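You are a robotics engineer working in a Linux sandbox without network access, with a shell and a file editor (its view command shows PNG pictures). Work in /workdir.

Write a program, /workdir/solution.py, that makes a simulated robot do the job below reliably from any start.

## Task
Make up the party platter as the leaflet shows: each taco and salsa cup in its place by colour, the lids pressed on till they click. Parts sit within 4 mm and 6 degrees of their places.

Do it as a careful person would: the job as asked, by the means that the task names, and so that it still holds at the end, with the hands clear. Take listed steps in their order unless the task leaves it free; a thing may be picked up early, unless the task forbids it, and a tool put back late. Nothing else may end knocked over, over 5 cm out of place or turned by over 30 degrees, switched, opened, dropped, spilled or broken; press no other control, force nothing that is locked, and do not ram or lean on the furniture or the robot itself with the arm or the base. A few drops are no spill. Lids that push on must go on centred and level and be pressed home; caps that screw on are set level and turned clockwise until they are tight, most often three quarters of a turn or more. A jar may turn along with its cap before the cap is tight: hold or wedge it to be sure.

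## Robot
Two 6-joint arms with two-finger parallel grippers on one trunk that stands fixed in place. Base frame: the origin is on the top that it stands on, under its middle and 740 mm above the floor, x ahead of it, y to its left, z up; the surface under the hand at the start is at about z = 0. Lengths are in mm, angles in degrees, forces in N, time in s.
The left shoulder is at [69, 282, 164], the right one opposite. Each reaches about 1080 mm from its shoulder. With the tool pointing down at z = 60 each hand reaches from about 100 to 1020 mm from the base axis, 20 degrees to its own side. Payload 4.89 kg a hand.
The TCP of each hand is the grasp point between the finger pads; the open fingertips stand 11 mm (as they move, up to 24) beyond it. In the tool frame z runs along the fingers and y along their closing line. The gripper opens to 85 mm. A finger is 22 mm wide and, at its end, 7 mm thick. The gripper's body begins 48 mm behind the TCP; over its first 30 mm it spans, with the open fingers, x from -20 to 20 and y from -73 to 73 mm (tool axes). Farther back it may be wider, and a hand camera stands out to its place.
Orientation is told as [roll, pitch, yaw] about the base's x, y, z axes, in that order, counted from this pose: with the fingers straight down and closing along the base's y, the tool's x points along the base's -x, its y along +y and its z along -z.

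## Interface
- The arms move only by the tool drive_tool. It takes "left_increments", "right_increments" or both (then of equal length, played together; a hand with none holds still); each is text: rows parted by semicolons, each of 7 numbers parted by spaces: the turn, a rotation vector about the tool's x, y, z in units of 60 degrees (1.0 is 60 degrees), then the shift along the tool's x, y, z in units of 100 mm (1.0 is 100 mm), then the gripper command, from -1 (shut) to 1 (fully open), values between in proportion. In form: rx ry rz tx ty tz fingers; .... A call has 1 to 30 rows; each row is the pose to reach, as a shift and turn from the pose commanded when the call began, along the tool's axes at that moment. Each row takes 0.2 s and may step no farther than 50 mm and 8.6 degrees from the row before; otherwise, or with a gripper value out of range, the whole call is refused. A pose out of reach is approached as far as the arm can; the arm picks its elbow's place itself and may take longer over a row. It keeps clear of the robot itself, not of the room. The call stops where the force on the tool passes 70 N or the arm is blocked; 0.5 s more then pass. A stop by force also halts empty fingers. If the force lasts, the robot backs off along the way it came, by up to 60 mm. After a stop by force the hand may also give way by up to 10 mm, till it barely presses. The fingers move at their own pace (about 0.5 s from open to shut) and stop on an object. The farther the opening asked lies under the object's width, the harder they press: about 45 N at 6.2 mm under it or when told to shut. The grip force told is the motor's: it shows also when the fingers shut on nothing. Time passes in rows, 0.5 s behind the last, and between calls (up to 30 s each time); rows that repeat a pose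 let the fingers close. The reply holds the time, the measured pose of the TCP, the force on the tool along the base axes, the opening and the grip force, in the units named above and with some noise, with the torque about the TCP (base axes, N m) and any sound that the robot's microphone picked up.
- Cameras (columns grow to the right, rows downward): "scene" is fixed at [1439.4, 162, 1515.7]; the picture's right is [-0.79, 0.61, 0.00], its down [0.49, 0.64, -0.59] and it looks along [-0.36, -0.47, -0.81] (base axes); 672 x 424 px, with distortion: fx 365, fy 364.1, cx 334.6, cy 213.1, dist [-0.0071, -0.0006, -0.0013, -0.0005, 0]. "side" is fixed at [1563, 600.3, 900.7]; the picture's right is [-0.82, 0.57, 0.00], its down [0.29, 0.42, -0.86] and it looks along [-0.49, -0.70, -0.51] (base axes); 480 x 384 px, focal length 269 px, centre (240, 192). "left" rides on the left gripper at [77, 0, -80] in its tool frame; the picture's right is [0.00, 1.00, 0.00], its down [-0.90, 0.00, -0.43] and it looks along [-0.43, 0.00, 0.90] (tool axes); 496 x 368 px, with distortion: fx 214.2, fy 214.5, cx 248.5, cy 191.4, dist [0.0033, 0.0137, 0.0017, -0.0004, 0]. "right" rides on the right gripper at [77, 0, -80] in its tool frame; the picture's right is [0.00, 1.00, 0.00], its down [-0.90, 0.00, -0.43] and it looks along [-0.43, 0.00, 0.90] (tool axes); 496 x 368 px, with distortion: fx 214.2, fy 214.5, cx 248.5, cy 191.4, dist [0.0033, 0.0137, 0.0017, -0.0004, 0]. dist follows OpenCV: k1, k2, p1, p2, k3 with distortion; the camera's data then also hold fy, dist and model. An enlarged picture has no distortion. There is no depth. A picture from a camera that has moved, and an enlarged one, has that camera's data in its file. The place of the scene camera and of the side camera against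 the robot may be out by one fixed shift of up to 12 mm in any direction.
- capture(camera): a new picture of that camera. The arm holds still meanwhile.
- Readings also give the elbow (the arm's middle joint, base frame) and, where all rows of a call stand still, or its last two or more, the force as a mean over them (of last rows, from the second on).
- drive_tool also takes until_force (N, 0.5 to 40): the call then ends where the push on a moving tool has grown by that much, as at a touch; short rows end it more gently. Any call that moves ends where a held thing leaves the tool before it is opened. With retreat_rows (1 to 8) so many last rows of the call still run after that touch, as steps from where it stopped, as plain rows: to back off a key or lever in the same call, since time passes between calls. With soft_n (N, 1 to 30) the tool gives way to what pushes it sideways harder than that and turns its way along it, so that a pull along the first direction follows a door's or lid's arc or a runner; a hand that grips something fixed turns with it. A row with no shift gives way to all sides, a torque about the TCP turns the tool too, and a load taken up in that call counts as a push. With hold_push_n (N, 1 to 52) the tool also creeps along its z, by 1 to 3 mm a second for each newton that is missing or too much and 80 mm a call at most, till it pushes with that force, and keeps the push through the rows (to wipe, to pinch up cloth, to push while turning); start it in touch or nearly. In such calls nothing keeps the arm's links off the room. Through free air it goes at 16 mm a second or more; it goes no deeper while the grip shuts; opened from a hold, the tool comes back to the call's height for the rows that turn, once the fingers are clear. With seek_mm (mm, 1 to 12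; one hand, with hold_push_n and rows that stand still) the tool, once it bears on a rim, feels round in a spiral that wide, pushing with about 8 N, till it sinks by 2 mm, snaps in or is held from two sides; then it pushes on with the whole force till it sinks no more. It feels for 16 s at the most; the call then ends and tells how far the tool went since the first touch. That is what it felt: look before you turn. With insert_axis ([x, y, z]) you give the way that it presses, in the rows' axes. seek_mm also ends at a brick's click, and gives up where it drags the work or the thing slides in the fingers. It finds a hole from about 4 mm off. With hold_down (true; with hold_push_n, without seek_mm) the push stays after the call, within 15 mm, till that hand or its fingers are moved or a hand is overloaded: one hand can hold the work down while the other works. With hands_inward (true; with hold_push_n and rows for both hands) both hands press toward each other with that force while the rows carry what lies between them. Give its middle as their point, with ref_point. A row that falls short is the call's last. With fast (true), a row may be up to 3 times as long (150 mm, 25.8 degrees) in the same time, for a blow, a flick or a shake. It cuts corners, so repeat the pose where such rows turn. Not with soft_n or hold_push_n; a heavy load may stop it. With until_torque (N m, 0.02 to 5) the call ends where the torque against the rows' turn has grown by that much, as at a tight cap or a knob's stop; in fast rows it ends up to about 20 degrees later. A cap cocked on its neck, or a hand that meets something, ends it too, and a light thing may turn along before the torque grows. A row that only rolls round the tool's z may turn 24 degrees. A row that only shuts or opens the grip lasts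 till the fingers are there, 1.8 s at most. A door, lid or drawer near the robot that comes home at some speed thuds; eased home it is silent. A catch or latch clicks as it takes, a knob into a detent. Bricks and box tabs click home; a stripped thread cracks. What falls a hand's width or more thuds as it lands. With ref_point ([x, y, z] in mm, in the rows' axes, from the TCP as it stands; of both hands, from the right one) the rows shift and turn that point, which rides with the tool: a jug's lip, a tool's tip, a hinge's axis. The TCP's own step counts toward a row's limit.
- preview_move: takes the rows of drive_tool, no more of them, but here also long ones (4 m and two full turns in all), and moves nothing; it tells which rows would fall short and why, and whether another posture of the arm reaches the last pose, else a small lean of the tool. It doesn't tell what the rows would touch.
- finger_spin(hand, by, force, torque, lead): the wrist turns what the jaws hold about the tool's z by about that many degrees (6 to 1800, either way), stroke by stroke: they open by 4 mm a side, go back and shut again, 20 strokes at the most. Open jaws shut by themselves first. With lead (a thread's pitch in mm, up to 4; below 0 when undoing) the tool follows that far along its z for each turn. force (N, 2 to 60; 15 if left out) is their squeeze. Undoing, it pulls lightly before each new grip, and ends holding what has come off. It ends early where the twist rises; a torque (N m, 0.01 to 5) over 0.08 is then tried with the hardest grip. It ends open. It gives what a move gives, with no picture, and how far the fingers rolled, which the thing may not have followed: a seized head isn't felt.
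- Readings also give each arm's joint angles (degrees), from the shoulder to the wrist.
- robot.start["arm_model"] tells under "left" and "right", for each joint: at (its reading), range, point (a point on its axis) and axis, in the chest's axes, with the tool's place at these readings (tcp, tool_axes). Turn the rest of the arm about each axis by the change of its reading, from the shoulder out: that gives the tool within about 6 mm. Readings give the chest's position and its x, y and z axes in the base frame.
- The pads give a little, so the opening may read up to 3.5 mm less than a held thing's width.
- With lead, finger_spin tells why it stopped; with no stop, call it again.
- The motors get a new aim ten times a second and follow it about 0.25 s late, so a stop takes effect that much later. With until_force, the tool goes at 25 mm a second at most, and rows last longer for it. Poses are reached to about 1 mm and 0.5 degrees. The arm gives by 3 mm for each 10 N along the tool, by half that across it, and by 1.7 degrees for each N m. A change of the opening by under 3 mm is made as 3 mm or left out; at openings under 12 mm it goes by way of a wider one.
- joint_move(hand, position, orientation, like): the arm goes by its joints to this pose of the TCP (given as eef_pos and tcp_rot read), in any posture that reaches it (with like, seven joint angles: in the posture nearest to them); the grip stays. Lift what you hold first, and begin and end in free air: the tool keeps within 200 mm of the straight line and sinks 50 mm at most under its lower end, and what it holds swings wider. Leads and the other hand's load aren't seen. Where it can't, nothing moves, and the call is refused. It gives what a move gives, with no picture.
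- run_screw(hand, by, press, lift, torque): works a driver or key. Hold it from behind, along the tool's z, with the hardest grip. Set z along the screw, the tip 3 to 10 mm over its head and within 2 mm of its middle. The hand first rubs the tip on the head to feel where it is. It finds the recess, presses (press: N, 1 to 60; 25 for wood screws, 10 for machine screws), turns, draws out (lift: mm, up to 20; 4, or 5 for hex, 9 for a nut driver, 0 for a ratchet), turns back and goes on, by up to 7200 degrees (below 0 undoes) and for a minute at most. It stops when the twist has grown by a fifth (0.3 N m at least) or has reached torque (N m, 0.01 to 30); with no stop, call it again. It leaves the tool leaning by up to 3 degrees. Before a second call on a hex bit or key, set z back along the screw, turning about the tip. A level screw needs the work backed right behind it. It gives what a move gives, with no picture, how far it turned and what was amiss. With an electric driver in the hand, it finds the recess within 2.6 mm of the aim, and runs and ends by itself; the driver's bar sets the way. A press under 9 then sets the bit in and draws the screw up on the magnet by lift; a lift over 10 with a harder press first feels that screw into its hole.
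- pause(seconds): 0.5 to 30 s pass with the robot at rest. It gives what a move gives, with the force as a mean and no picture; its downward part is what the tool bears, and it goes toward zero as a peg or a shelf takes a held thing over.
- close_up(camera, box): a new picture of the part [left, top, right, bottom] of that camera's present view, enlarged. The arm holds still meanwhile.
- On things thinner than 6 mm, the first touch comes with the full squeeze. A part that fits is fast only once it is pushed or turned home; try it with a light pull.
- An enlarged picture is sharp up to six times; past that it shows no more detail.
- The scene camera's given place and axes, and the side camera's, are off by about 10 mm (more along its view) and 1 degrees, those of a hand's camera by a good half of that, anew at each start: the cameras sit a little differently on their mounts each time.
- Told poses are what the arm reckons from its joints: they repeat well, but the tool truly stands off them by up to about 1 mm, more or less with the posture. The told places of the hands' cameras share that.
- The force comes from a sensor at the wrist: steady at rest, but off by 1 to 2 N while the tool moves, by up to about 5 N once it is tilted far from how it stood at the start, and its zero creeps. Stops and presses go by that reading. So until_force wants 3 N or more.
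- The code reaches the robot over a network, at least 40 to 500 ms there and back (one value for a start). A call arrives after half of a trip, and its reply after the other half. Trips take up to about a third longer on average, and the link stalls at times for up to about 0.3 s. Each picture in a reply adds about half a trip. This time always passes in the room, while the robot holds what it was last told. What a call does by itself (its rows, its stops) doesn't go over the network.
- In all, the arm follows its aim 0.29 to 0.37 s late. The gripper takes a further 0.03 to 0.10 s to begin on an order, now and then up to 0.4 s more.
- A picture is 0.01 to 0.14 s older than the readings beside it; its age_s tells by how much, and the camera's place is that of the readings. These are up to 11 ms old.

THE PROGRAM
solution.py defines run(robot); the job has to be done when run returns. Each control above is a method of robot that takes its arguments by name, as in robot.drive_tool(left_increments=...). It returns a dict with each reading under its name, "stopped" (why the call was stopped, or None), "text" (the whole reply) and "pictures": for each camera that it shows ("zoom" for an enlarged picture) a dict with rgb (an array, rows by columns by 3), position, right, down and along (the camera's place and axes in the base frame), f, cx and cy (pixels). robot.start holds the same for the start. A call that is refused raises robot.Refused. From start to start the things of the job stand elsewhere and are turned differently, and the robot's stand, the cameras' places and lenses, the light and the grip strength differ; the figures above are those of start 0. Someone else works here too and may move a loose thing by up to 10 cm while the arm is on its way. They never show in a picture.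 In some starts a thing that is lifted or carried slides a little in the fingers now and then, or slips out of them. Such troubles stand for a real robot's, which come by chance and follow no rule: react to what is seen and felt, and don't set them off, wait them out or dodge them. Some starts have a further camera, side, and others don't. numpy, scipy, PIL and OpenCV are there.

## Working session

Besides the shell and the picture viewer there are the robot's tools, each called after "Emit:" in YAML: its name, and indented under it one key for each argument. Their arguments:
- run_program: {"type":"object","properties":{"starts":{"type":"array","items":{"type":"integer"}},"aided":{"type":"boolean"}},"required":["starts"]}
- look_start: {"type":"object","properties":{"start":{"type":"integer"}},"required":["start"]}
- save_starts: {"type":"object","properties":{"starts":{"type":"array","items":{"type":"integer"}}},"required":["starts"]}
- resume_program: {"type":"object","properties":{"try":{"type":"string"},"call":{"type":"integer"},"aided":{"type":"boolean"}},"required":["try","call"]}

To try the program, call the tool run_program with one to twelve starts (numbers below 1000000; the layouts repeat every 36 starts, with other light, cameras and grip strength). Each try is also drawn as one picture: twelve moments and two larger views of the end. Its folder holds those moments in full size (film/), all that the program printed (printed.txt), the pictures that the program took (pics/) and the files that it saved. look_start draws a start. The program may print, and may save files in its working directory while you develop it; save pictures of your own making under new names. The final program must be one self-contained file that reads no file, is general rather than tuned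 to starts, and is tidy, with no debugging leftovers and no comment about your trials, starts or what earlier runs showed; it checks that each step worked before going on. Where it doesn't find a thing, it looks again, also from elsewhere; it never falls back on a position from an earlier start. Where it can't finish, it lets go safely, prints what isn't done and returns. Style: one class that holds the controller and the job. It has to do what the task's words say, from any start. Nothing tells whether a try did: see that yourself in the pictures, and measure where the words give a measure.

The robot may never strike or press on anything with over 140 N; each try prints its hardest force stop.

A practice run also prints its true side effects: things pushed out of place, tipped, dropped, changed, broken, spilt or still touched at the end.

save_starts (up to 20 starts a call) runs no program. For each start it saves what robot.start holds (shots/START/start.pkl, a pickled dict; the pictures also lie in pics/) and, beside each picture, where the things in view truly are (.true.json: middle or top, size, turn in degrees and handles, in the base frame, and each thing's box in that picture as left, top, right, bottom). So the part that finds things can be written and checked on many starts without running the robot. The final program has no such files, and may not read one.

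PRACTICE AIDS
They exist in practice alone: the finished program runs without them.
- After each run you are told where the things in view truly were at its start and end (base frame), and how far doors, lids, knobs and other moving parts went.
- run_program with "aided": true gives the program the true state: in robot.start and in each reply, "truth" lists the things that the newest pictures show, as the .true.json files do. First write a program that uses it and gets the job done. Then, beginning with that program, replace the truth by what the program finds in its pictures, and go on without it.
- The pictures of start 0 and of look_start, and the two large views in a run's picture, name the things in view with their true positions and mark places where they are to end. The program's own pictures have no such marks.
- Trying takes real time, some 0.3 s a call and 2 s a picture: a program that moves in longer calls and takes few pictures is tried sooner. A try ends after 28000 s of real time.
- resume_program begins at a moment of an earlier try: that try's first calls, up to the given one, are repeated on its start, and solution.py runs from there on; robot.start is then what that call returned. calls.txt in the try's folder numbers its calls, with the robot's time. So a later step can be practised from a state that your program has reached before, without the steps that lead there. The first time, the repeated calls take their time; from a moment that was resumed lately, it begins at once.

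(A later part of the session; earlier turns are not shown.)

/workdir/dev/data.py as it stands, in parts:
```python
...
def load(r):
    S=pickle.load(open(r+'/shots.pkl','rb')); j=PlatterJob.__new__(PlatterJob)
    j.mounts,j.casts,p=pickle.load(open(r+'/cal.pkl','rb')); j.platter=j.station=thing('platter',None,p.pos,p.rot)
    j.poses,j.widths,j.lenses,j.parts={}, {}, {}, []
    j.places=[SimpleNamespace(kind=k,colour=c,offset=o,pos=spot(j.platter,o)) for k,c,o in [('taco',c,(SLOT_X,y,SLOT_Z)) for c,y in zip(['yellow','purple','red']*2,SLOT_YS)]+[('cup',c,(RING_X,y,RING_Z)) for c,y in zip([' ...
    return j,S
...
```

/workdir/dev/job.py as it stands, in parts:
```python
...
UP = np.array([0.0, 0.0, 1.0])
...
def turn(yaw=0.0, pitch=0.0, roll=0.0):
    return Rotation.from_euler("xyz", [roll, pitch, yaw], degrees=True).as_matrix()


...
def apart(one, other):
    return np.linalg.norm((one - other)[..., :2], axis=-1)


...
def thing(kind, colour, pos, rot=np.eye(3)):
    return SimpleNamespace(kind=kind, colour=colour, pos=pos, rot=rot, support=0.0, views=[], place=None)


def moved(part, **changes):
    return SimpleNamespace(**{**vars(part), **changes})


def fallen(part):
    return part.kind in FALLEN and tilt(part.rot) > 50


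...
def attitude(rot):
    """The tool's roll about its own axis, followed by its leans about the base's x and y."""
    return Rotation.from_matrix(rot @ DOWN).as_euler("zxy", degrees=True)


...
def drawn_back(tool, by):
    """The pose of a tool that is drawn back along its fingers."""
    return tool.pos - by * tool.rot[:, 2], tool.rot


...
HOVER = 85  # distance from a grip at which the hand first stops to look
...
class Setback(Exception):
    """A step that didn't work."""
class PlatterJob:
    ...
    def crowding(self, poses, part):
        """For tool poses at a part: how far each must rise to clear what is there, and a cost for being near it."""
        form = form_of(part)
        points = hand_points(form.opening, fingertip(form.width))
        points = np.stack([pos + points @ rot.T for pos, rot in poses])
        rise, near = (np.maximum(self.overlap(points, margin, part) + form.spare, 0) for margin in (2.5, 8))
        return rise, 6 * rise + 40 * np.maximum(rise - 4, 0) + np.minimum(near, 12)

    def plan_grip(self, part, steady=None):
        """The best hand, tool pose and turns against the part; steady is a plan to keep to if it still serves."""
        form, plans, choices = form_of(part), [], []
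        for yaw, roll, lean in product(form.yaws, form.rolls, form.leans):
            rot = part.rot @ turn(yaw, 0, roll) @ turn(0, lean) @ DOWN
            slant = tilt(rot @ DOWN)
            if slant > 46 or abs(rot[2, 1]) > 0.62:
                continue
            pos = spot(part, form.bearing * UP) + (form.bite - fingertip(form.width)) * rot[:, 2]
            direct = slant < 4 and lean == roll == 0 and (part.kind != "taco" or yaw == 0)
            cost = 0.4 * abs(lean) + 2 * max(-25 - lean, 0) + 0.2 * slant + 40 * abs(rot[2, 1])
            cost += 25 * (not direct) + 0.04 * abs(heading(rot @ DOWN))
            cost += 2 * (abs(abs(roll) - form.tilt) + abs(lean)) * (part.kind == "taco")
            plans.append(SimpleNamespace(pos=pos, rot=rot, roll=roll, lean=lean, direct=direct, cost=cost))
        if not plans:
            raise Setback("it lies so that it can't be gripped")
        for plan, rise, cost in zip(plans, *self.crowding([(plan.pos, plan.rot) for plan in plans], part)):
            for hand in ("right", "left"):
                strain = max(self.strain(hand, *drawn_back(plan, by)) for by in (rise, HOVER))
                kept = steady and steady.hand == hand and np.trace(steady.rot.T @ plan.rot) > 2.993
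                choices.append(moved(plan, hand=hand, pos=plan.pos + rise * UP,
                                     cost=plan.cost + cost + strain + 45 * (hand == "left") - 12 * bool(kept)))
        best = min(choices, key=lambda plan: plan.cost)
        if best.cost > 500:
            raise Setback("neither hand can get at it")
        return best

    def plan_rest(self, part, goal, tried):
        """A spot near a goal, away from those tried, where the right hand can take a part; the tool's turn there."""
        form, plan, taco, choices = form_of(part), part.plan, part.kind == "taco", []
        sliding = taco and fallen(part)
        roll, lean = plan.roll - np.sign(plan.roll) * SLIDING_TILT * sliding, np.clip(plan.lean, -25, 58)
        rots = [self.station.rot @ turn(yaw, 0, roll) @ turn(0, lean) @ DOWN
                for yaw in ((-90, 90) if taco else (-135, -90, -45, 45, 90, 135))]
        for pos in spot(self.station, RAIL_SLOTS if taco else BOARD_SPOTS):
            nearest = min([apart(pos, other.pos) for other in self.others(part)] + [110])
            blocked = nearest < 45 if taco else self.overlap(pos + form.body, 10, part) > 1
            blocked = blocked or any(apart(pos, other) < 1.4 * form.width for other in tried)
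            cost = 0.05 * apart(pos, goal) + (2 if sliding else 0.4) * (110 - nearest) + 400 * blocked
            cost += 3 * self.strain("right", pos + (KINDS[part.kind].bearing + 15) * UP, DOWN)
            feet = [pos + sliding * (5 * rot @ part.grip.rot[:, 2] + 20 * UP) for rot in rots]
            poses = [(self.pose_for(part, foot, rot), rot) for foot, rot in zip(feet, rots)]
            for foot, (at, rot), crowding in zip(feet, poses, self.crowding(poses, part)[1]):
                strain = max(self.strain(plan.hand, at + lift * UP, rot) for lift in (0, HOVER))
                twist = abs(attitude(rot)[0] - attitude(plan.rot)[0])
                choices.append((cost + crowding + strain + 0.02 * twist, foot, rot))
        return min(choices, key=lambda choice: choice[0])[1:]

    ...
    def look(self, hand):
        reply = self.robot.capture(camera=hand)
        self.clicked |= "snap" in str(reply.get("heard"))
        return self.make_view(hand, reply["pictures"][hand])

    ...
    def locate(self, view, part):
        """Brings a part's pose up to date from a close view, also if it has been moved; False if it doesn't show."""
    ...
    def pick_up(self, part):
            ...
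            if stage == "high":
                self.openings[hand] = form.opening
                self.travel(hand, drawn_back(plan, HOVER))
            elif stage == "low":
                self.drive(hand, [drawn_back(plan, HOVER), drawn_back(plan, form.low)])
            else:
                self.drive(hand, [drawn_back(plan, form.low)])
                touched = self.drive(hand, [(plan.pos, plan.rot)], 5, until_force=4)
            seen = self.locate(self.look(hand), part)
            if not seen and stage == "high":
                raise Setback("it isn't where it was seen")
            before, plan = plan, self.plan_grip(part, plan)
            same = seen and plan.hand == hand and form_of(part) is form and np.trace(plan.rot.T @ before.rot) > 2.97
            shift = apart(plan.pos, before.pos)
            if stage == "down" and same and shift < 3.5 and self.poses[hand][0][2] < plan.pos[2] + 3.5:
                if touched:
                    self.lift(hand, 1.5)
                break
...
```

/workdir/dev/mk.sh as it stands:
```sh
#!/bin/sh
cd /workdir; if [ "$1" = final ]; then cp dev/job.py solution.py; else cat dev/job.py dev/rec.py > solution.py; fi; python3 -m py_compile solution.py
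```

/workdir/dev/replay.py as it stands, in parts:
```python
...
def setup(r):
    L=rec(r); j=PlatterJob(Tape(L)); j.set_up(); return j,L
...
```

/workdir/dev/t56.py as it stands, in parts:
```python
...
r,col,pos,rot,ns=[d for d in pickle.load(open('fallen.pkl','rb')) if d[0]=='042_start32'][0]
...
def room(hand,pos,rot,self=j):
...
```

```bash
cd /workdir && ls runs | tail -12; ls runs/045_start68; cat dev/rec.py; grep -n "" runs/045_start68/log.txt | sed -n 1,10p | cut -c1-200
```

```text
042_start32
042_start68
043_start62
043_start65
044_start118
044_start32
044_start35
045_start101
045_start104
045_start154
045_start162
045_start68
calls.txt
film
film.png
log.txt
pics
printed.txt
rec.pkl
solution.py


# ---- practice recorder (not part of the final program)
import pickle as _pk, time as _tm, traceback as _tb
class _Rec:
    def __init__(s, r):
        s.r = r; s.Refused = r.Refused; s.start = r.start; s.log = [('start', {}, r.start)]; s.truth = r.start.get('truth'); s.t = 0; s.n = 0
    def __getattr__(s, k):
        def f(**kw):
            out = getattr(s.r, k)(**kw); s.log.append((k, kw, out)); s.n += 1
            s.truth = out.get('truth') or s.truth; s.t = out.get('t', s.t)
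            for key in out:
                if 'leant' in key: print('!!! LEANT', s.n, key, out[key], out.get('right_eef_pos'), out.get('right_tcp_rot'))
            if 'left the tool' in str(out.get('stopped')): print('!!! parted', s.n)
            if s.n > 700: raise KeyboardInterrupt
            if out.get('heard') and out['heard'] != 'snap': print('!!! heard', s.n, out['heard'])
            return out
        return f
class _Job(PlatterJob):
    def err(s, part):
        T = [t for t in (s.robot.truth or []) if (t['name'].endswith('taco') if part.kind == 'taco' else ('lid' in t['name']) if part.kind == 'lid' else 'salsa' in t['name'])]
        if not T: return ''
        c = spot(part, [0, 0, {'taco': 29, 'cup': 17, 'lid': 6.5}[part.kind]])
        t = min(T, key=lambda t: np.linalg.norm(c - t['centre']))
        return 'err%s T%d/%d' % (np.round(c - t['centre'], 1), tilt(part.rot), t.get('tilt', 0)) + (' y%.0f' % wrap(heading(part.rot) + 90 - t['yaw']) if part.kind == 'taco' else '')
    def say(s, *a): s.lines.append(' '.join(map(str, (s.robot.n, *a))))
    def loc(s, p): return np.round((p - s.station.pos) @ s.station.rot).astype(int)
    def locate(s, view, part):
        old = part.pos; ok = super().locate(view, part)
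        s.say('  locate', part.kind, part.colour, ok, s.loc(part.pos), 'd%.1f' % apart(old, part.pos), 's%.2f' % part.support, 'T%.0f' % tilt(part.rot), s.err(part))
        if not ok or apart(old, part.pos) > 12: print(s.lines[-1])
        return ok
    def survey(s):
        super().survey()
        for p in s.parts: s.say('  survey', p.kind, p.colour, s.loc(p.pos), 's%.2f' % p.support, 'T%.0f' % tilt(p.rot), 'h%.0f' % heading(p.rot), len(p.views))
        print(s.robot.n, 'survey', s.surveys, 'missing', [s.missing(k) for k in KINDS])
    def pick_up(s, part):
        p = super().pick_up(part); h = p.hand
        s.say('grip', h, 'yaw %.0f lean %d cost %.0f' % (heading(p.rot @ DOWN), p.lean, p.cost), 'w', s.widths[h], 'f', s.reading[h + '_gripper_force'], np.round(part.grip.pos, 1))
        if p.cost > 70 or p.lean: print(s.lines[-1])
        return p
    def draw_in(s, hand):
        a = s.poses[hand][0]; n = s.robot.n; e = s.exposure(s.load.pos)
        try: super().draw_in(hand)
        finally:
            if s.robot.n > n: s.say('draw_in', s.load.kind, s.loc(a), 'exp %.0f' % e, np.round(s.poses[hand][0] - a))
    def check_grip(s, view):
        old = s.load.grip.pos; super().check_grip(view); s.follow_load(view.hand)
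        s.say('  held', np.round(s.load.grip.pos - old, 1), s.err(s.load))
    def platter_stays(s, view):
        sight = s.fit([view], s.platter, [5, 5, 0, 0, 0, 1]); ok = super().platter_stays(view)
        s.say('  platter', ok, np.round(sight.pos - s.platter.pos, 1), 's%.2f' % sight.support)
        if not ok: print(s.lines[-1])
        return ok
    def set_down(s, hand, pos, rot, height):
        ok = super().set_down(hand, pos, rot, height)
        s.say('  down', hand, s.loc(pos), ok, 'dz %.1f' % (s.poses[hand][0] - s.pose_for(s.load, pos, rot))[2], bool(s.reading['stopped']))
        if not ok: print(s.lines[-1])
        return ok
    def seated(s, part, place, tol):
        ok = super().seated(part, place, tol); s.say('seated', ok, np.round(part.pos - place.pos, 1))
        if not ok and apart(part.pos, place.pos) < 30: print(s.lines[-1], part.kind)
        return ok
    def press(s, lid, place):
        n = len(s.robot.log); super().press(lid, place); ok = s.clicked
        s.say('press', ok, [(o['right_eef_pos'][2], round(o['right_ft_force'][2])) for k, kw, o in s.robot.log[n:] if 'until_force' in kw])
        if not ok: print(s.lines[-1])
        return ok
def run(robot):
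    r = _Rec(robot); j = _Job(r); j.lines = []
    try: j.run()
    finally:
        open('log.txt', 'w').write('\n'.join(j.lines) + '\n')
        _pk.dump(r.log, open('rec.pkl', 'wb')); print('t', r.t, 'calls', r.n)
1:40   survey taco yellow [ -86 -305   13] s0.78 T0 h89 3
2:40   survey taco red [-83 305  14] s0.70 T0 h89 2
3:40   survey lid None [161 330  12] s0.68 T0 h0 5
4:40   survey taco yellow [  34 -305   13] s0.68 T0 h89 4
5:40   survey lid None [174  51  12] s0.67 T0 h0 4
6:40   survey taco red [-24 305  14] s0.65 T0 h89 4
7:40   survey cup white [ 159 -245   12] s0.65 T0 h0 4
8:40   survey taco purple [ 36 305  13] s0.60 T0 h88 4
9:40   survey lid None [182 150  12] s0.59 T0 h0 5
10:40   survey cup red [ 228 -363   18] s0.57 T77 h93 3
```

```bash
cd /workdir && grep -n "cup red" -A0 runs/045_start68/log.txt | cut -c1-150; echo; grep -n "cup red\|grip.*lean [^0]" runs/045_start104/log.txt | cut -c1-150; cat dev/t60.py
```

```text
10:40   survey cup red [ 228 -363   18] s0.57 T77 h93 3
--
82:140   locate cup red True [ 229 -365   18] d2.5 s0.56 T77 err[ 1.6 -2.1  0.1] T77/78
83:142   locate cup red True [ 229 -365   18] d0.3 s0.63 T77 err[ 1.4 -2.1 -0.1] T77/78
84:144   locate cup red True [ 229 -365   19] d0.5 s0.65 T77 err[ 1.  -2.5  0.4] T77/78
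85:147   locate cup red True [ 230 -365   18] d1.4 s0.71 T77 err[ 2.3 -1.2 -0.1] T77/78
86:150   locate cup red True [ 229 -365   18] d0.9 s0.65 T77 err[ 1.4 -1.9  0.2] T77/78
87:153   locate cup red True [ 229 -365   18] d0.7 s0.66 T77 err[ 1.6 -2.5  0.2] T77/78
88:155   locate cup red True [ 229 -365   18] d0.5 s0.64 T77 err[ 1.7 -1.8  0.1] T77/78
89:158   locate cup red True [ 230 -365   18] d0.5 s0.75 T77 err[ 2.2 -1.3 -0. ] T77/78
90:161   locate cup red True [ 229 -365   18] d0.7 s0.63 T77 err[ 0.5 -0.8  0.2] T77/79
91:163   locate cup red True [ 230 -366   19] d1.2 s0.64 T77 err[ 0.8 -2.   0.4] T77/79
92:165   locate cup red True [ 230 -365   18] d0.7 s0.67 T77 err[ 1.1 -1.1  0.3] T77/79
93:167   locate cup red True [ 229 -366   19] d0.4 s0.65 T77 err[ 0.7 -1.5  0.5] T77/79
94:169   locate cup red True [ 229 -366   18] d0.4 s0.62 T77 err[ 0.6 -1.9  0.2] T77/79
--
96:171   locate cup red True [ 229 -366   19] d0.3 s0.64 T77 err[ 0.7 -1.7  0.3] T77/79
97:173   locate cup red True [ 230 -365   19] d0.4 s0.69 T77 err[ 0.9 -1.2  0.4] T77/79
98:176   locate cup red True [ 230 -365   19] d0.3 s0.74 T77 err[ 1.2 -1.2  0.4] T77/79
99:179   locate cup red True [ 230 -366   19] d0.3 s0.64 T77 err[ 0.9 -1.6  0.4] T77/79
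100:181   locate cup red True [ 230 -366   18] d0.6 s0.64 T77 err[ 0.8 -2.1  0.2] T77/79
101:183   locate cup red True [ 230 -366   18] d0.4 s0.70 T77 err[ 0.9 -1.5  0.2] T77/79
102:186   locate cup red True [ 229 -366   18] d0.2 s0.66 T77 err[ 0.7 -1.8  0.2] T77/79
103:188   locate cup red True [ 229 -366   18] d0.4 s0.64 T77 err[ 0.7 -2.1  0.3] T77/79
104:190   locate cup red True [ 230 -366   18] d0.3 s0.68 T77 err[ 0.9 -1.7  0.3] T77/79
105:193   locate cup red True [ 229 -366   19] d0.3 s0.65 T77 err[ 0.7 -2.   0.4] T77/79
106:195   locate cup red True [ 230 -366   19] d0.4 s0.64 T77 err[ 0.8 -2.3  0.4] T77/79
107:197   locate cup red True [ 230 -366   18] d0.8 s0.70 T77 err[ 1.2 -1.4  0.2] T77/79
108:199   locate cup red True [ 230 -366   18] d0.1 s0.74 T77 err[ 1.2 -1.3  0.2] T77/79
--
110:201   locate cup red True [ 230 -366   19] d0.6 s0.64 T77 err[ 0.9 -2.   0.4] T77/79
111:203   locate cup red True [ 230 -366   18] d0.2 s0.65 T77 err[ 0.9 -2.2  0.1] T77/79
112:205   locate cup red True [ 230 -366   18] d0.2 s0.63 T77 err[ 0.8 -1.9  0.1] T77/79
113:207   locate cup red True [ 229 -366   18] d0.3 s0.63 T77 err[ 0.6 -2.2  0.3] T77/79
114:209   locate cup red True [ 229 -366   19] d0.1 s0.63 T77 err[ 0.7 -2.3  0.4] T77/79
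115:211   locate cup red True [ 230 -366   18] d0.6 s0.67 T77 err[ 1.  -1.6  0.2] T77/79
116:213   locate cup red True [ 229 -366   18] d0.3 s0.67 T77 err[ 0.7 -2.   0.3] T77/79
117:215   locate cup red True [ 229 -366   18] d0.2 s0.65 T77 err[ 0.7 -2.1  0.3] T77/79
118:217   locate cup red True [ 230 -366   18] d0.5 s0.66 T77 err[ 0.9 -1.4  0.3] T77/79
119:219   locate cup red True [ 229 -366   19] d0.3 s0.65 T77 err[ 0.6 -1.8  0.5] T77/79
120:221   locate cup red True [ 229 -366   19] d0.3 s0.64 T77 err[ 0.6 -2.2  0.3] T77/79
121:223   locate cup red True [ 230 -366   18] d0.5 s0.69 T77 err[ 0.9 -1.6  0.3] T77/79
122:225   locate cup red True [ 230 -366   18] d0.2 s0.73 T77 err[ 1.1 -1.4  0.2] T77/79
--
135:245   survey cup red [ 230 -364   19] s0.64 T77 h93 2
136:248   locate cup red True [ 230 -366   18] d2.3 s0.59 T77 err[ 1.  -2.   0.2] T77/79
137:250   locate cup red True [ 230 -366   18] d0.2 s0.65 T77 err[ 0.9 -2.3  0.2] T77/79
138:253   locate cup red True [ 230 -366   18] d0.2 s0.64 T77 err[ 0.8 -2.2  0.2] T77/79
139:255   locate cup red True [ 230 -366   18] d0.6 s0.70 T77 err[ 1.  -1.4  0.2] T77/79
140:257   locate cup red True [ 229 -366   19] d0.4 s0.67 T77 err[ 0.6 -1.8  0.3] T77/79
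141:259   locate cup red True [ 229 -366   18] d0.4 s0.66 T77 err[ 0.7 -2.2  0.2] T77/79
142:261   locate cup red True [ 230 -366   18] d0.4 s0.67 T77 err[ 0.8 -1.5  0.3] T77/79
143:263   locate cup red True [ 230 -366   18] d0.0 s0.67 T77 err[ 0.8 -1.6  0.3] T77/79
144:265   locate cup red True [ 230 -366   18] d0.4 s0.65 T77 err[ 0.8 -2.1  0.1] T77/79
145:268   locate cup red True [ 230 -366   19] d0.1 s0.63 T77 err[ 0.8 -2.1  0.3] T77/79
146:270   locate cup red True [ 230 -366   19] d0.1 s0.63 T77 err[ 0.8 -2.1  0.4] T77/79
147:272   locate cup red True [ 229 -366   19] d0.0 s0.63 T77 err[ 0.7 -2.1  0.4] T77/79
148:274   locate cup red True [ 230 -366   19] d0.1 s0.61 T77 err[ 0.9 -2.   0.3] T77/79
--
150:276   locate cup red True [ 230 -366   18] d0.2 s0.61 T77 err[ 0.9 -2.3  0.3] T77/79
151:278   locate cup red True [ 229 -366   18] d0.3 s0.64 T77 err[ 0.7 -2.1  0.2] T77/79
152:281   locate cup red True [ 229 -366   18] d0.3 s0.65 T77 err[ 0.5 -1.9  0. ] T77/79
153:283   locate cup red True [ 229 -366   18] d0.1 s0.65 T77 err[ 0.5 -1.9  0. ] T77/79
154:285   locate cup red True [ 229 -366   18] d0.3 s0.64 T77 err[ 0.7 -2.   0.2] T77/79
155:287   locate cup red False [ 229 -366   18] d0.0 s0.64 T77 err[ 0.7 -2.   0.2] T77/79
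156:289   locate cup red True [ 229 -366   19] d0.0 s0.65 T77 err[ 0.7 -2.   0.3] T77/79
157:291   locate cup red False [ 229 -366   19] d0.0 s0.65 T77 err[ 0.7 -2.   0.3] T77/79
158:293   locate cup red True [ 229 -366   18] d0.1 s0.67 T77 err[ 0.8 -2.   0.3] T77/79
159:295   locate cup red True [ 229 -366   18] d0.1 s0.68 T77 err[ 0.7 -2.1  0.3] T77/79
160:297   locate cup red True [ 229 -366   18] d0.1 s0.66 T77 err[ 0.7 -2.1  0.3] T77/79
161:299   locate cup red True [ 230 -366   19] d0.4 s0.65 T77 err[ 1.  -1.7  0.4] T77/79
162:301   locate cup red True [ 230 -366   19] d0.3 s0.70 T77 err[ 1.2 -1.4  0.4] T77/79
--
164:303   locate cup red True [ 230 -366   19] d0.7 s0.62 T77 err[ 0.8 -2.   0.4] T77/79
165:305   locate cup red True [ 230 -366   18] d0.1 s0.63 T77 err[ 0.8 -2.2  0.1] T77/79
166:308   locate cup red True [ 230 -366   18] d0.3 s0.62 T77 err[ 0.9 -2.   0. ] T77/79
167:311   locate cup red True [ 229 -366   18] d0.3 s0.60 T77 err[ 1.7 -1.9 -0.2] T77/78
168:313   locate cup red False [ 229 -366   18] d0.0 s0.60 T77 err[ 1.7 -1.9 -0.2] T77/78
169:315   locate cup red True [ 229 -366   19] d0.8 s0.62 T77 err[ 1.  -2.4  0.3] T77/78
170:317   locate cup red True [ 229 -366   18] d0.5 s0.65 T77 err[ 1.3 -1.9  0.2] T77/78
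171:320   locate cup red False [ 229 -366   18] d0.0 s0.65 T77 err[ 1.3 -1.9  0.2] T77/78
172:322   locate cup red True [ 230 -366   18] d0.7 s0.64 T77 err[ 0.9 -0.5  0.1] T77/79
173:324   locate cup red True [ 229 -367   18] d0.7 s0.63 T77 err[ 0.7 -1.6  0.2] T77/79
174:326   locate cup red True [ 230 -367   18] d0.1 s0.64 T77 err[ 0.8 -1.5  0.3] T77/79
175:328   locate cup red True [ 229 -367   19] d0.1 s0.65 T77 err[ 0.7 -1.6  0.4] T77/79
176:330   locate cup red True [ 229 -367   18] d0.3 s0.64 T77 err[ 0.6 -1.7  0.2] T77/79
--
188:347   survey cup red [ 230 -365   18] s0.64 T77 h94 1
--
190:350   locate cup red True [ 230 -366   18] d0.9 s0.57 T77 err[ 1.1 -1.4  0.3] T77/79
191:352   locate cup red True [ 230 -367   19] d0.8 s0.65 T77 err[ 0.9 -1.6  0.3] T77/79
192:354   locate cup red True [ 230 -367   19] d0.1 s0.65 T77 err[ 0.8 -1.7  0.4] T77/79
193:356   locate cup red True [ 230 -367   18] d0.1 s0.63 T77 err[ 0.9 -1.6  0.1] T77/79
194:359   locate cup red True [ 230 -367   18] d0.1 s0.64 T77 err[ 1.  -1.5  0.1] T77/79
--
198:367   locate cup red True [ 151 -199   24] d18.9 s0.49 T73 err[-0.9 -6.   0.1] T73/0
--
200:370   locate cup red True [ 157 -175   12] d24.3 s0.62 T0 err[1.3 1.7 0.1] T0/0
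201:373   locate cup red True [ 156 -178   12] d2.7 s0.73 T0 err[ 0.2 -0.7 -0.4] T0/0
202:375   locate cup red True [ 156 -178   12] d0.3 s0.92 T0 err[-0.1 -0.8 -0. ] T0/0
203:378   locate cup red True [ 155 -177   12] d0.2 s0.84 T0 err[-0.1 -0.6  0. ] T0/0
--
208:386   locate cup red True [  65 -101   19] d0.2 s0.82 T0 err[-0.5 -1.2  0. ] T0/0
--
230:419   locate cup red True [  65 -101   19] d0.2 s0.76 T0 err[-0.4 -1.1  0.1] T0/0

11:39   survey cup red [ 230 -364   18] s0.63 T77 h93 2
82:140   locate cup red True [ 231 -365   18] d1.3 s0.58 T77 err[ 2.8 -2.1  0. ] T77/78
83:142   locate cup red True [ 231 -365   18] d0.3 s0.59 T77 err[ 3.2 -2.5  0.1] T77/78
84:144   locate cup red True [ 231 -365   18] d0.3 s0.52 T77 err[ 3.5 -2.4  0.3] T77/78
85:147   locate cup red False [ 231 -365   18] d0.0 s0.52 T77 err[ 3.5 -2.4  0.3] T77/78
86:149   locate cup red True [ 231 -365   18] d0.1 s0.53 T77 err[ 3.4 -2.4  0.3] T77/78
87:151   locate cup red True [ 231 -365   18] d0.2 s0.52 T77 err[ 3.6 -2.4  0.3] T77/78
88:154   locate cup red True [ 232 -366   18] d0.5 s0.42 T77 err[ 3.8 -1.7  0.1] T77/78
89:156   locate cup red True [ 231 -365   18] d1.2 s0.58 T79 err[ 3.2 -1.9 -0.8] T79/78
90:158   locate cup red True [ 231 -365   18] d0.7 s0.61 T77 err[ 3.3 -2.6  0.2] T77/78
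91:160   locate cup red True [ 232 -365   18] d0.5 s0.51 T77 err[ 3.8 -2.6  0.2] T77/78
92:163   locate cup red True [ 232 -366   18] d0.5 s0.42 T77 err[ 3.9 -2.   0. ] T77/78
93:166   locate cup red True [ 231 -365   18] d1.0 s0.51 T77 err[ 3.5 -2.2  0. ] T77/78
94:168   locate cup red True [ 231 -365   18] d0.7 s0.65 T77 err[ 3.  -2.5  0.3] T77/78
96:170   locate cup red True [ 231 -365   18] d0.2 s0.61 T77 err[ 3.1 -2.5  0.2] T77/78
97:172   locate cup red True [ 231 -365   18] d0.4 s0.50 T77 err[ 3.4 -2.5  0.2] T77/78
98:175   locate cup red True [ 232 -366   18] d0.6 s0.43 T77 err[ 3.7 -1.8  0.1] T77/78
99:177   locate cup red True [ 231 -365   18] d1.1 s0.59 T79 err[ 3.1 -2.  -0.7] T79/78
100:179   locate cup red True [ 231 -365   18] d0.5 s0.62 T77 err[ 3.1 -2.5  0.2] T77/78
101:181   locate cup red True [ 232 -365   18] d0.6 s0.47 T77 err[ 3.7 -2.5  0.3] T77/78
102:184   locate cup red True [ 232 -366   18] d0.7 s0.42 T77 err[ 4.  -1.9  0.1] T77/78
103:186   locate cup red True [ 231 -365   18] d1.0 s0.48 T77 err[ 3.4 -1.7 -0.1] T77/78
104:188   locate cup red True [ 231 -365   18] d0.4 s0.65 T77 err[ 3.1 -2.5  0.3] T77/78
105:190   locate cup red True [ 231 -365   18] d0.2 s0.62 T77 err[ 3.2 -2.6  0.3] T77/78
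106:192   locate cup red True [ 231 -365   18] d0.4 s0.52 T77 err[ 3.6 -2.5  0.3] T77/78
107:195   locate cup red False [ 231 -365   18] d0.0 s0.52 T77 err[ 3.6 -2.5  0.3] T77/78
108:197   locate cup red True [ 231 -365   18] d0.3 s0.47 T77 err[ 3.4 -2.2  0.3] T77/78
110:199   locate cup red True [ 231 -365   19] d0.3 s0.58 T77 err[ 3.2 -2.3  0.4] T77/78
111:201   locate cup red True [ 231 -365   18] d0.3 s0.47 T77 err[ 3.5 -2.4  0.3] T77/78
112:204   locate cup red False [ 231 -365   18] d0.0 s0.47 T77 err[ 3.5 -2.4  0.3] T77/78
113:206   locate cup red True [ 232 -365   18] d0.3 s0.49 T77 err[ 3.7 -2.5  0.2] T77/78
114:208   locate cup red True [ 232 -365   18] d0.1 s0.51 T77 err[ 3.7 -2.5  0.2] T77/78
115:211   locate cup red False [ 232 -365   18] d0.0 s0.51 T77 err[ 3.7 -2.5  0.2] T77/78
116:213   locate cup red True [ 231 -365   18] d0.1 s0.52 T77 err[ 3.6 -2.5  0.2] T77/78
117:215   locate cup red True [ 232 -365   18] d0.2 s0.53 T77 err[ 3.7 -2.6  0.2] T77/78
118:218   locate cup red True [ 231 -365   19] d0.1 s0.48 T81 err[ 3.7 -1.6 -0.8] T80/78
119:220   locate cup red True [ 232 -365   18] d0.7 s0.47 T77 err[ 3.7 -2.2 -0. ] T77/78
120:222   locate cup red True [ 231 -365   18] d0.7 s0.53 T77 err[ 3.3 -2.4  0.1] T77/78
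121:225   locate cup red False [ 231 -365   18] d0.0 s0.53 T77 err[ 3.3 -2.4  0.1] T77/78
122:227   locate cup red True [ 231 -365   18] d0.1 s0.50 T77 err[ 3.4 -2.3  0.2] T77/78
135:248   survey cup red [ 230 -364   18] s0.61 T77 h93 2
136:251   locate cup red True [ 231 -365   18] d1.3 s0.52 T77 err[ 2.8 -2.  -0.1] T77/78
137:253   locate cup red True [ 231 -365   18] d0.4 s0.63 T77 err[ 3.1 -2.4  0.2] T77/78
138:255   locate cup red True [ 231 -365   18] d0.6 s0.52 T77 err[ 3.6 -2.6  0.3] T77/78
139:258   locate cup red True [ 232 -366   18] d0.5 s0.43 T77 err[ 3.9 -1.9 -0. ] T77/78
140:260   locate cup red True [ 231 -365   18] d0.8 s0.54 T80 err[ 3.6 -1.7 -0.9] T80/78
141:262   locate cup red True [ 231 -365   18] d0.6 s0.64 T77 err[ 3.  -2.6  0.1] T77/78
142:264   locate cup red True [ 231 -365   18] d0.2 s0.60 T77 err[ 3.2 -2.7  0.3] T77/78
143:266   locate cup red True [ 231 -365   18] d0.4 s0.48 T77 err[ 3.6 -2.5  0.2] T77/78
144:269   locate cup red False [ 231 -365   18] d0.0 s0.48 T77 err[ 3.6 -2.5  0.2] T77/78
145:271   locate cup red True [ 231 -365   18] d0.1 s0.48 T77 err[ 3.5 -2.5  0.3] T77/78
146:273   locate cup red True [ 231 -365   18] d0.3 s0.52 T77 err[ 3.4 -2.4  0.2] T77/78
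147:276   locate cup red True [ 232 -365   18] d0.5 s0.46 T77 err[ 3.8 -2.3  0.3] T77/78
148:277 grip right yaw -169 lean 75 cost 264 w 51.2 f 18.2 [-29.1   0.   24.3]
151:284   locate cup red True [ 154 -158   12] d1.5 s0.92 T0 err[ 1.1 -1.1  0. ] T0/0
153:286   locate cup red True [ 154 -158   12] d0.2 s0.91 T0 err[ 1.3 -1.2  0.1] T0/0
154:288   locate cup red True [ 154 -158   12] d0.2 s0.85 T0 err[ 1.4 -1.1 -0.1] T0/0
155:291   locate cup red True [ 154 -158   12] d0.2 s0.76 T0 err[ 1.3 -1.  -0.2] T0/0
160:299   locate cup red True [  64 -100   19] d0.7 s0.87 T0 err[ 1.  -0.6 -0. ] T0/0
188:345   locate cup red True [  64 -100   19] d0.1 s0.82 T0 err[ 0.9 -0.5 -0.1] T0/0
from t56 import *
import time
class Sim(PlatterJob):
    def drive(s,hand,stops,step=20,**kw):
        rows=[s.poses[hand]]
        for st in stops: rows+=way(rows[-1],st,10)
        rs=[room(hand,*r,s)[0] for r in rows]
        print('   drive',[list(np.round(p).astype(int).tolist()) for p,_ in stops],'min room %.1f'%np.nanmin(rs),'strain %.0f'%max(s.strain(hand,*r) for r in rows)); s.poses[hand]=stops[-1]
rng=np.random.default_rng(0)
for r,col,pos,rot,ns in pickle.load(open('fallen.pkl','rb')):
    if r not in('042_start32','017_start10'): continue
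    j,L=setup(r); j.__class__=Sim; j.working='right'
    for k in range(5):
        part=thing('cup',col,pos+rng.normal(0,1.5,3)*(k>0),spin(rng.normal(0,4,3)*(k>0))@rot); j.parts=[part]; form=form_of(part); j.load=None
        t0=time.time(); p=j.plan_grip(part)
        nominal=spot(part,form.bearing*UP)+(form.bite-fingertip(form.width))*p.rot[:,2]
        print(r,'lean',p.lean,'roll %.0f'%np.degrees(np.arcsin(p.rot[2,1])),'att',attitude(p.rot).round(),'cost %.0f'%p.cost,'rise %.1f'%(p.pos-nominal)[2],'room %.1f/%.1f'%(room('right',p.pos,p.rot,j)[0],room('right',*drawn_back(p,85),j)[0]),'%.2fs'%(time.time()-t0))
        if k: continue
        j.poses['right']=j.tool_pose(j.platter,25,100,160,0,0); j.widths['right']=63
        j.travel('right',drawn_back(p,85)); j.drive('right',[(p.pos,p.rot)]); j.widths['right']=52
        held=p.rot.T@part.rot; b=(spot(part,31*UP)-p.pos)@p.rot*[1,0,1]; part.grip=SimpleNamespace(pos=b-31*held[:,2],rot=held); part.plan=p; j.load=part
        j.draw_in('right'); P,R=j.plan_rest(part,j.places[6].pos,[]); j.travel('right',(j.pose_for(part,P,R)+60*UP,R)); print('   rest att',attitude(R).round())
```

```bash
cd /workdir/dev && python3 - <<'EOF'
s=open('job.py').read()
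old=s[s.index("                kept = steady and steady.hand == hand"):s.index("    def plan_rest")]
new='''                kept = steady and steady.hand == hand and np.trace(steady.rot.T @ plan.rot) > 2.99
                choices.append(moved(plan, hand=hand, pos=plan.pos + rise * UP, kept=kept,
                                     cost=plan.cost + cost + strain + 45 * (hand == "left")))
        choices = [plan for plan in choices if plan.cost < 500]
        if not choices:
            raise Setback("neither hand can get at it")
        return min(choices, key=lambda plan: min(plan.cost, 20 + 0.4 * plan.cost) - 12 if plan.kept else plan.cost)

'''
s=s.replace(old,new)
old='''            seen = self.locate(self.look(hand), part)
            if not seen and stage == "high":'''
new='''            # The fingers hide too much of a fallen part that lies between them.
            seen = self.locate(self.look(hand), part) or stage == "down" and fallen(part)
            if not seen and stage == "high":'''
assert old in s
s=s.replace(old,new)
open('job.py','w').write(s)
EOF
cat t56.py | head -30; cat replay.py; python3 unused.py
```

```text
from replay import *
j,L=setup('044_start32')
r,col,pos,rot,ns=[d for d in pickle.load(open('fallen.pkl','rb')) if d[0]=='042_start32'][0]
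part=thing('cup','red',pos,rot); j.parts=[part]; form=form_of(part)
LEAFLET_TOP=LEAFLET_EDGE
def room(hand,pos,rot,self=j):
    side=-1; base = np.array([60, 420 * side, 164])
    wrist = pos - 242 * rot[:, 2] - base
    swing = np.arctan2(wrist[1], wrist[0]) + side * np.arcsin(133.7 / max(np.hypot(*wrist[:2]), 134))
    ahead, across = turn(np.degrees(swing)).T[:2]
    link = unit(np.cross(rot[:, 2], across)); bend = wrist - 100 * link
    out, up = bend @ ahead, bend[2]; span = np.hypot(out, up)
    if span>815: return (np.nan,)*4
    slope = np.arctan2(up, out) + np.arccos((425 ** 2 + span ** 2 - 392 ** 2) / (2 * 425 * span))
    edge, upper_arm = spot(self.station, LEAFLET_TOP) - base, np.cos(slope) * ahead + np.sin(slope) * UP
    gaps = np.linalg.norm([np.cross(edge + side * 138 * across, upper_arm), edge - bend], axis=-1)
    g=gaps[0] - np.interp(edge @ upper_arm, *UPPER_ARM)
    return g.min(), attitude(rot)[0]-np.degrees(swing), (edge@upper_arm)[g.argmin()], up
if __name__=='__main__':
  for yaw in (45,60,75,90,105,120,135,225,240,255,270,285,300,315):
    row=[]
    for lean in (-135,-120,-105,-90,-75,-60,-45,45,60,75,90,105,120,135):
        R=part.rot@turn(yaw)@turn(0,lean)@DOWN; sl=tilt(R@DOWN)
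        if sl>60: continue
        P=spot(part,form.bearing*UP)+(form.bite-fingertip(form.width))*R[:,2]
        a,b=room('right',P,R),room('right',P+85*UP,R)
        row.append('L%d s%d r%.0f/%.0f j%.0f c%.0f'%(lean,sl,a[0],b[0],a[1],j.crowding([(P,R)],part)[0][0]))
    print(yaw,'%.2f'%R[2,1],' | '.join(row))
"""Replays a recorded try: gives the job object as it was at each capture."""
import pickle,glob,numpy as np,os,sys
import job
from job import *
from data import crop,mont
np.set_printoptions(precision=2,suppress=True,linewidth=200)
def rec(r): return pickle.load(open(glob.glob('/workdir/runs/'+r+'/rec.pkl')[0],'rb'))
class Done(BaseException): pass
class Tape:
    Refused=RuntimeError
    def __init__(s,L): s.L=L; s.start=L[0][2]; s.n=0
    def __getattr__(s,k):
        def f(**kw):
            s.n+=1
            if s.L[s.n][0]!=k: raise Done(f'diverged at {s.n}')
            return s.L[s.n][2]
        return f
def setup(r):
    L=rec(r); j=PlatterJob(Tape(L)); j.set_up(); return j,L
def view_at(j,L,n):
    m=max(i for i in range(n) if 'right_eef_pos' in L[i][2]); j.note(L[m][2])
    h=L[n][1]['camera']; return j.make_view(h,L[n][2]['pictures'][h])
unused global run
unused function __init__
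attributes never read ['top', 'floor']
long []
```

```bash
cd /workdir/dev && python3 - <<'EOF'
s=open('job.py').read()
old=s[s.index("        for plan, rise, cost in zip(plans, *self.crowding("):s.index("    def plan_rest")]
new='''        for plan, rise, crowding in zip(plans, *self.crowding([(plan.pos, plan.rot) for plan in plans], part)):
            for hand in ("right", "left"):
                strain = max(self.strain(hand, *drawn_back(plan, by)) for by in (rise, HOVER))
                cost = plan.cost + crowding + strain + 45 * (hand == "left")
                kept = steady and steady.hand == hand and np.trace(steady.rot.T @ plan.rot) > 2.99
                if cost < 500:
                    choices.append(moved(plan, hand=hand, pos=plan.pos + rise * UP,
                                         cost=cost - max(12, cost / 2 - 10) if kept else cost))
        if not choices:
            raise Setback("neither hand can get at it")
        return min(choices, key=lambda plan: plan.cost)

'''
s=s.replace(old,new)
open('job.py','w').write(s)
EOF
cat > t61.py <<'EOF'
from t56 import *
rng=np.random.default_rng(1)
for r,col,pos,rot,ns in pickle.load(open('fallen.pkl','rb')):
    if r not in('042_start32','017_start10'): continue
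    j,L=setup(r); j.load=None
    for trial in range(6):
        plan=None; out=[]
        for k in range(6):
            R=turn(rng.normal(0,2))@rot
            part=thing('cup',col,pos+rng.normal(0,0.7,3),R); j.parts=[part]
            new=j.plan_grip(part,plan)
            same=plan and np.trace(plan.rot.T@new.rot)>2.97
            out.append('%s L%d a%.0f r%.0f/%.0f d%.1f'%('=' if same else '*',new.lean,attitude(new.rot)[0],room('right',new.pos,new.rot,j)[0],room('right',*drawn_back(new,85),j)[0],apart(new.pos,plan.pos) if plan else 0)); plan=new
        print(r,' | '.join(out))
EOF
python3 t61.py
```

```text
042_start32 * L90 a-174 r5/10 d0.0 | = L90 a-172 r5/10 d0.2 | = L90 a-174 r5/10 d0.3 | = L90 a-176 r5/10 d1.6 | = L90 a-174 r5/10 d0.6 | = L90 a-175 r5/10 d1.4
042_start32 * L75 a-170 r3/9 d0.0 | * L90 a-174 r5/10 d4.5 | = L90 a-175 r5/10 d2.0 | = L90 a-176 r5/10 d2.7 | * L75 a-166 r3/8 d4.1 | = L75 a-164 r3/8 d1.6
042_start32 * L90 a-173 r5/10 d0.0 | = L90 a-173 r5/10 d1.1 | = L90 a-172 r5/10 d1.4 | = L90 a-174 r5/10 d0.7 | = L90 a-174 r5/10 d1.1 | * L75 a-167 r3/8 d3.7
042_start32 * L90 a-177 r5/10 d0.0 | = L90 a-175 r5/10 d1.5 | = L90 a-173 r5/10 d1.4 | = L90 a-172 r5/10 d0.9 | = L90 a-173 r5/10 d0.7 | = L90 a-175 r5/10 d0.8
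042_start32 * L90 a-175 r5/10 d0.0 | = L90 a-176 r5/10 d0.6 | = L90 a-171 r5/10 d1.3 | = L90 a-170 r5/10 d0.7 | = L90 a-175 r5/10 d1.5 | = L90 a-176 r5/10 d1.3
042_start32 * L90 a-171 r5/10 d0.0 | = L90 a-168 r5/10 d2.0 | = L90 a-177 r5/10 d2.8 | = L90 a-176 r5/10 d0.9 | = L90 a-175 r5/10 d0.9 | * L75 a-166 r3/8 d5.1
017_start10 * L90 a174 r7/34 d0.0 | = L90 a174 r7/34 d0.7 | = L90 a171 r7/33 d2.2 | = L90 a171 r6/32 d1.5 | = L90 a175 r7/34 d3.1 | = L90 a175 r7/34 d1.7
017_start10 * L90 a172 r7/32 d0.0 | = L90 a173 r7/33 d1.3 | = L90 a172 r7/33 d1.4 | = L90 a174 r7/34 d0.9 | = L90 a175 r7/34 d1.0 | = L90 a170 r6/32 d2.3
017_start10 * L90 a175 r8/34 d0.0 | = L90 a175 r6/33 d3.2 | = L90 a177 r6/34 d1.3 | = L90 a171 r5/31 d2.9 | = L90 a171 r5/31 d1.0 | = L90 a172 r5/32 d0.4
017_start10 * L90 a172 r7/33 d0.0 | = L90 a173 r6/33 d0.7 | = L90 a172 r7/33 d1.4 | = L90 a171 r7/33 d0.7 | = L90 a172 r7/34 d1.2 | = L90 a170 r6/32 d2.6
017_start10 * L90 a173 r7/33 d0.0 | = L90 a177 r7/34 d2.2 | = L90 a172 r5/31 d1.6 | = L90 a173 r6/32 d1.5 | = L90 a171 r5/31 d1.4 | = L90 a171 r4/30 d1.6
017_start10 * L90 a173 r7/34 d0.0 | = L90 a175 r7/34 d0.5 | = L90 a169 r6/31 d5.6 | = L90 a175 r7/34 d4.6 | = L90 a175 r7/34 d1.1 | = L90 a171 r6/32 d1.5
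```

```bash
cd /workdir && cp dev/job.py dev/job_v12.py && sh dev/mk.sh && tail -3 solution.py
```

```text
    finally:
        open('log.txt', 'w').write('\n'.join(j.lines) + '\n')
        _pk.dump(r.log, open('rec.pkl', 'wb')); print('t', r.t, 'calls', r.n)
```

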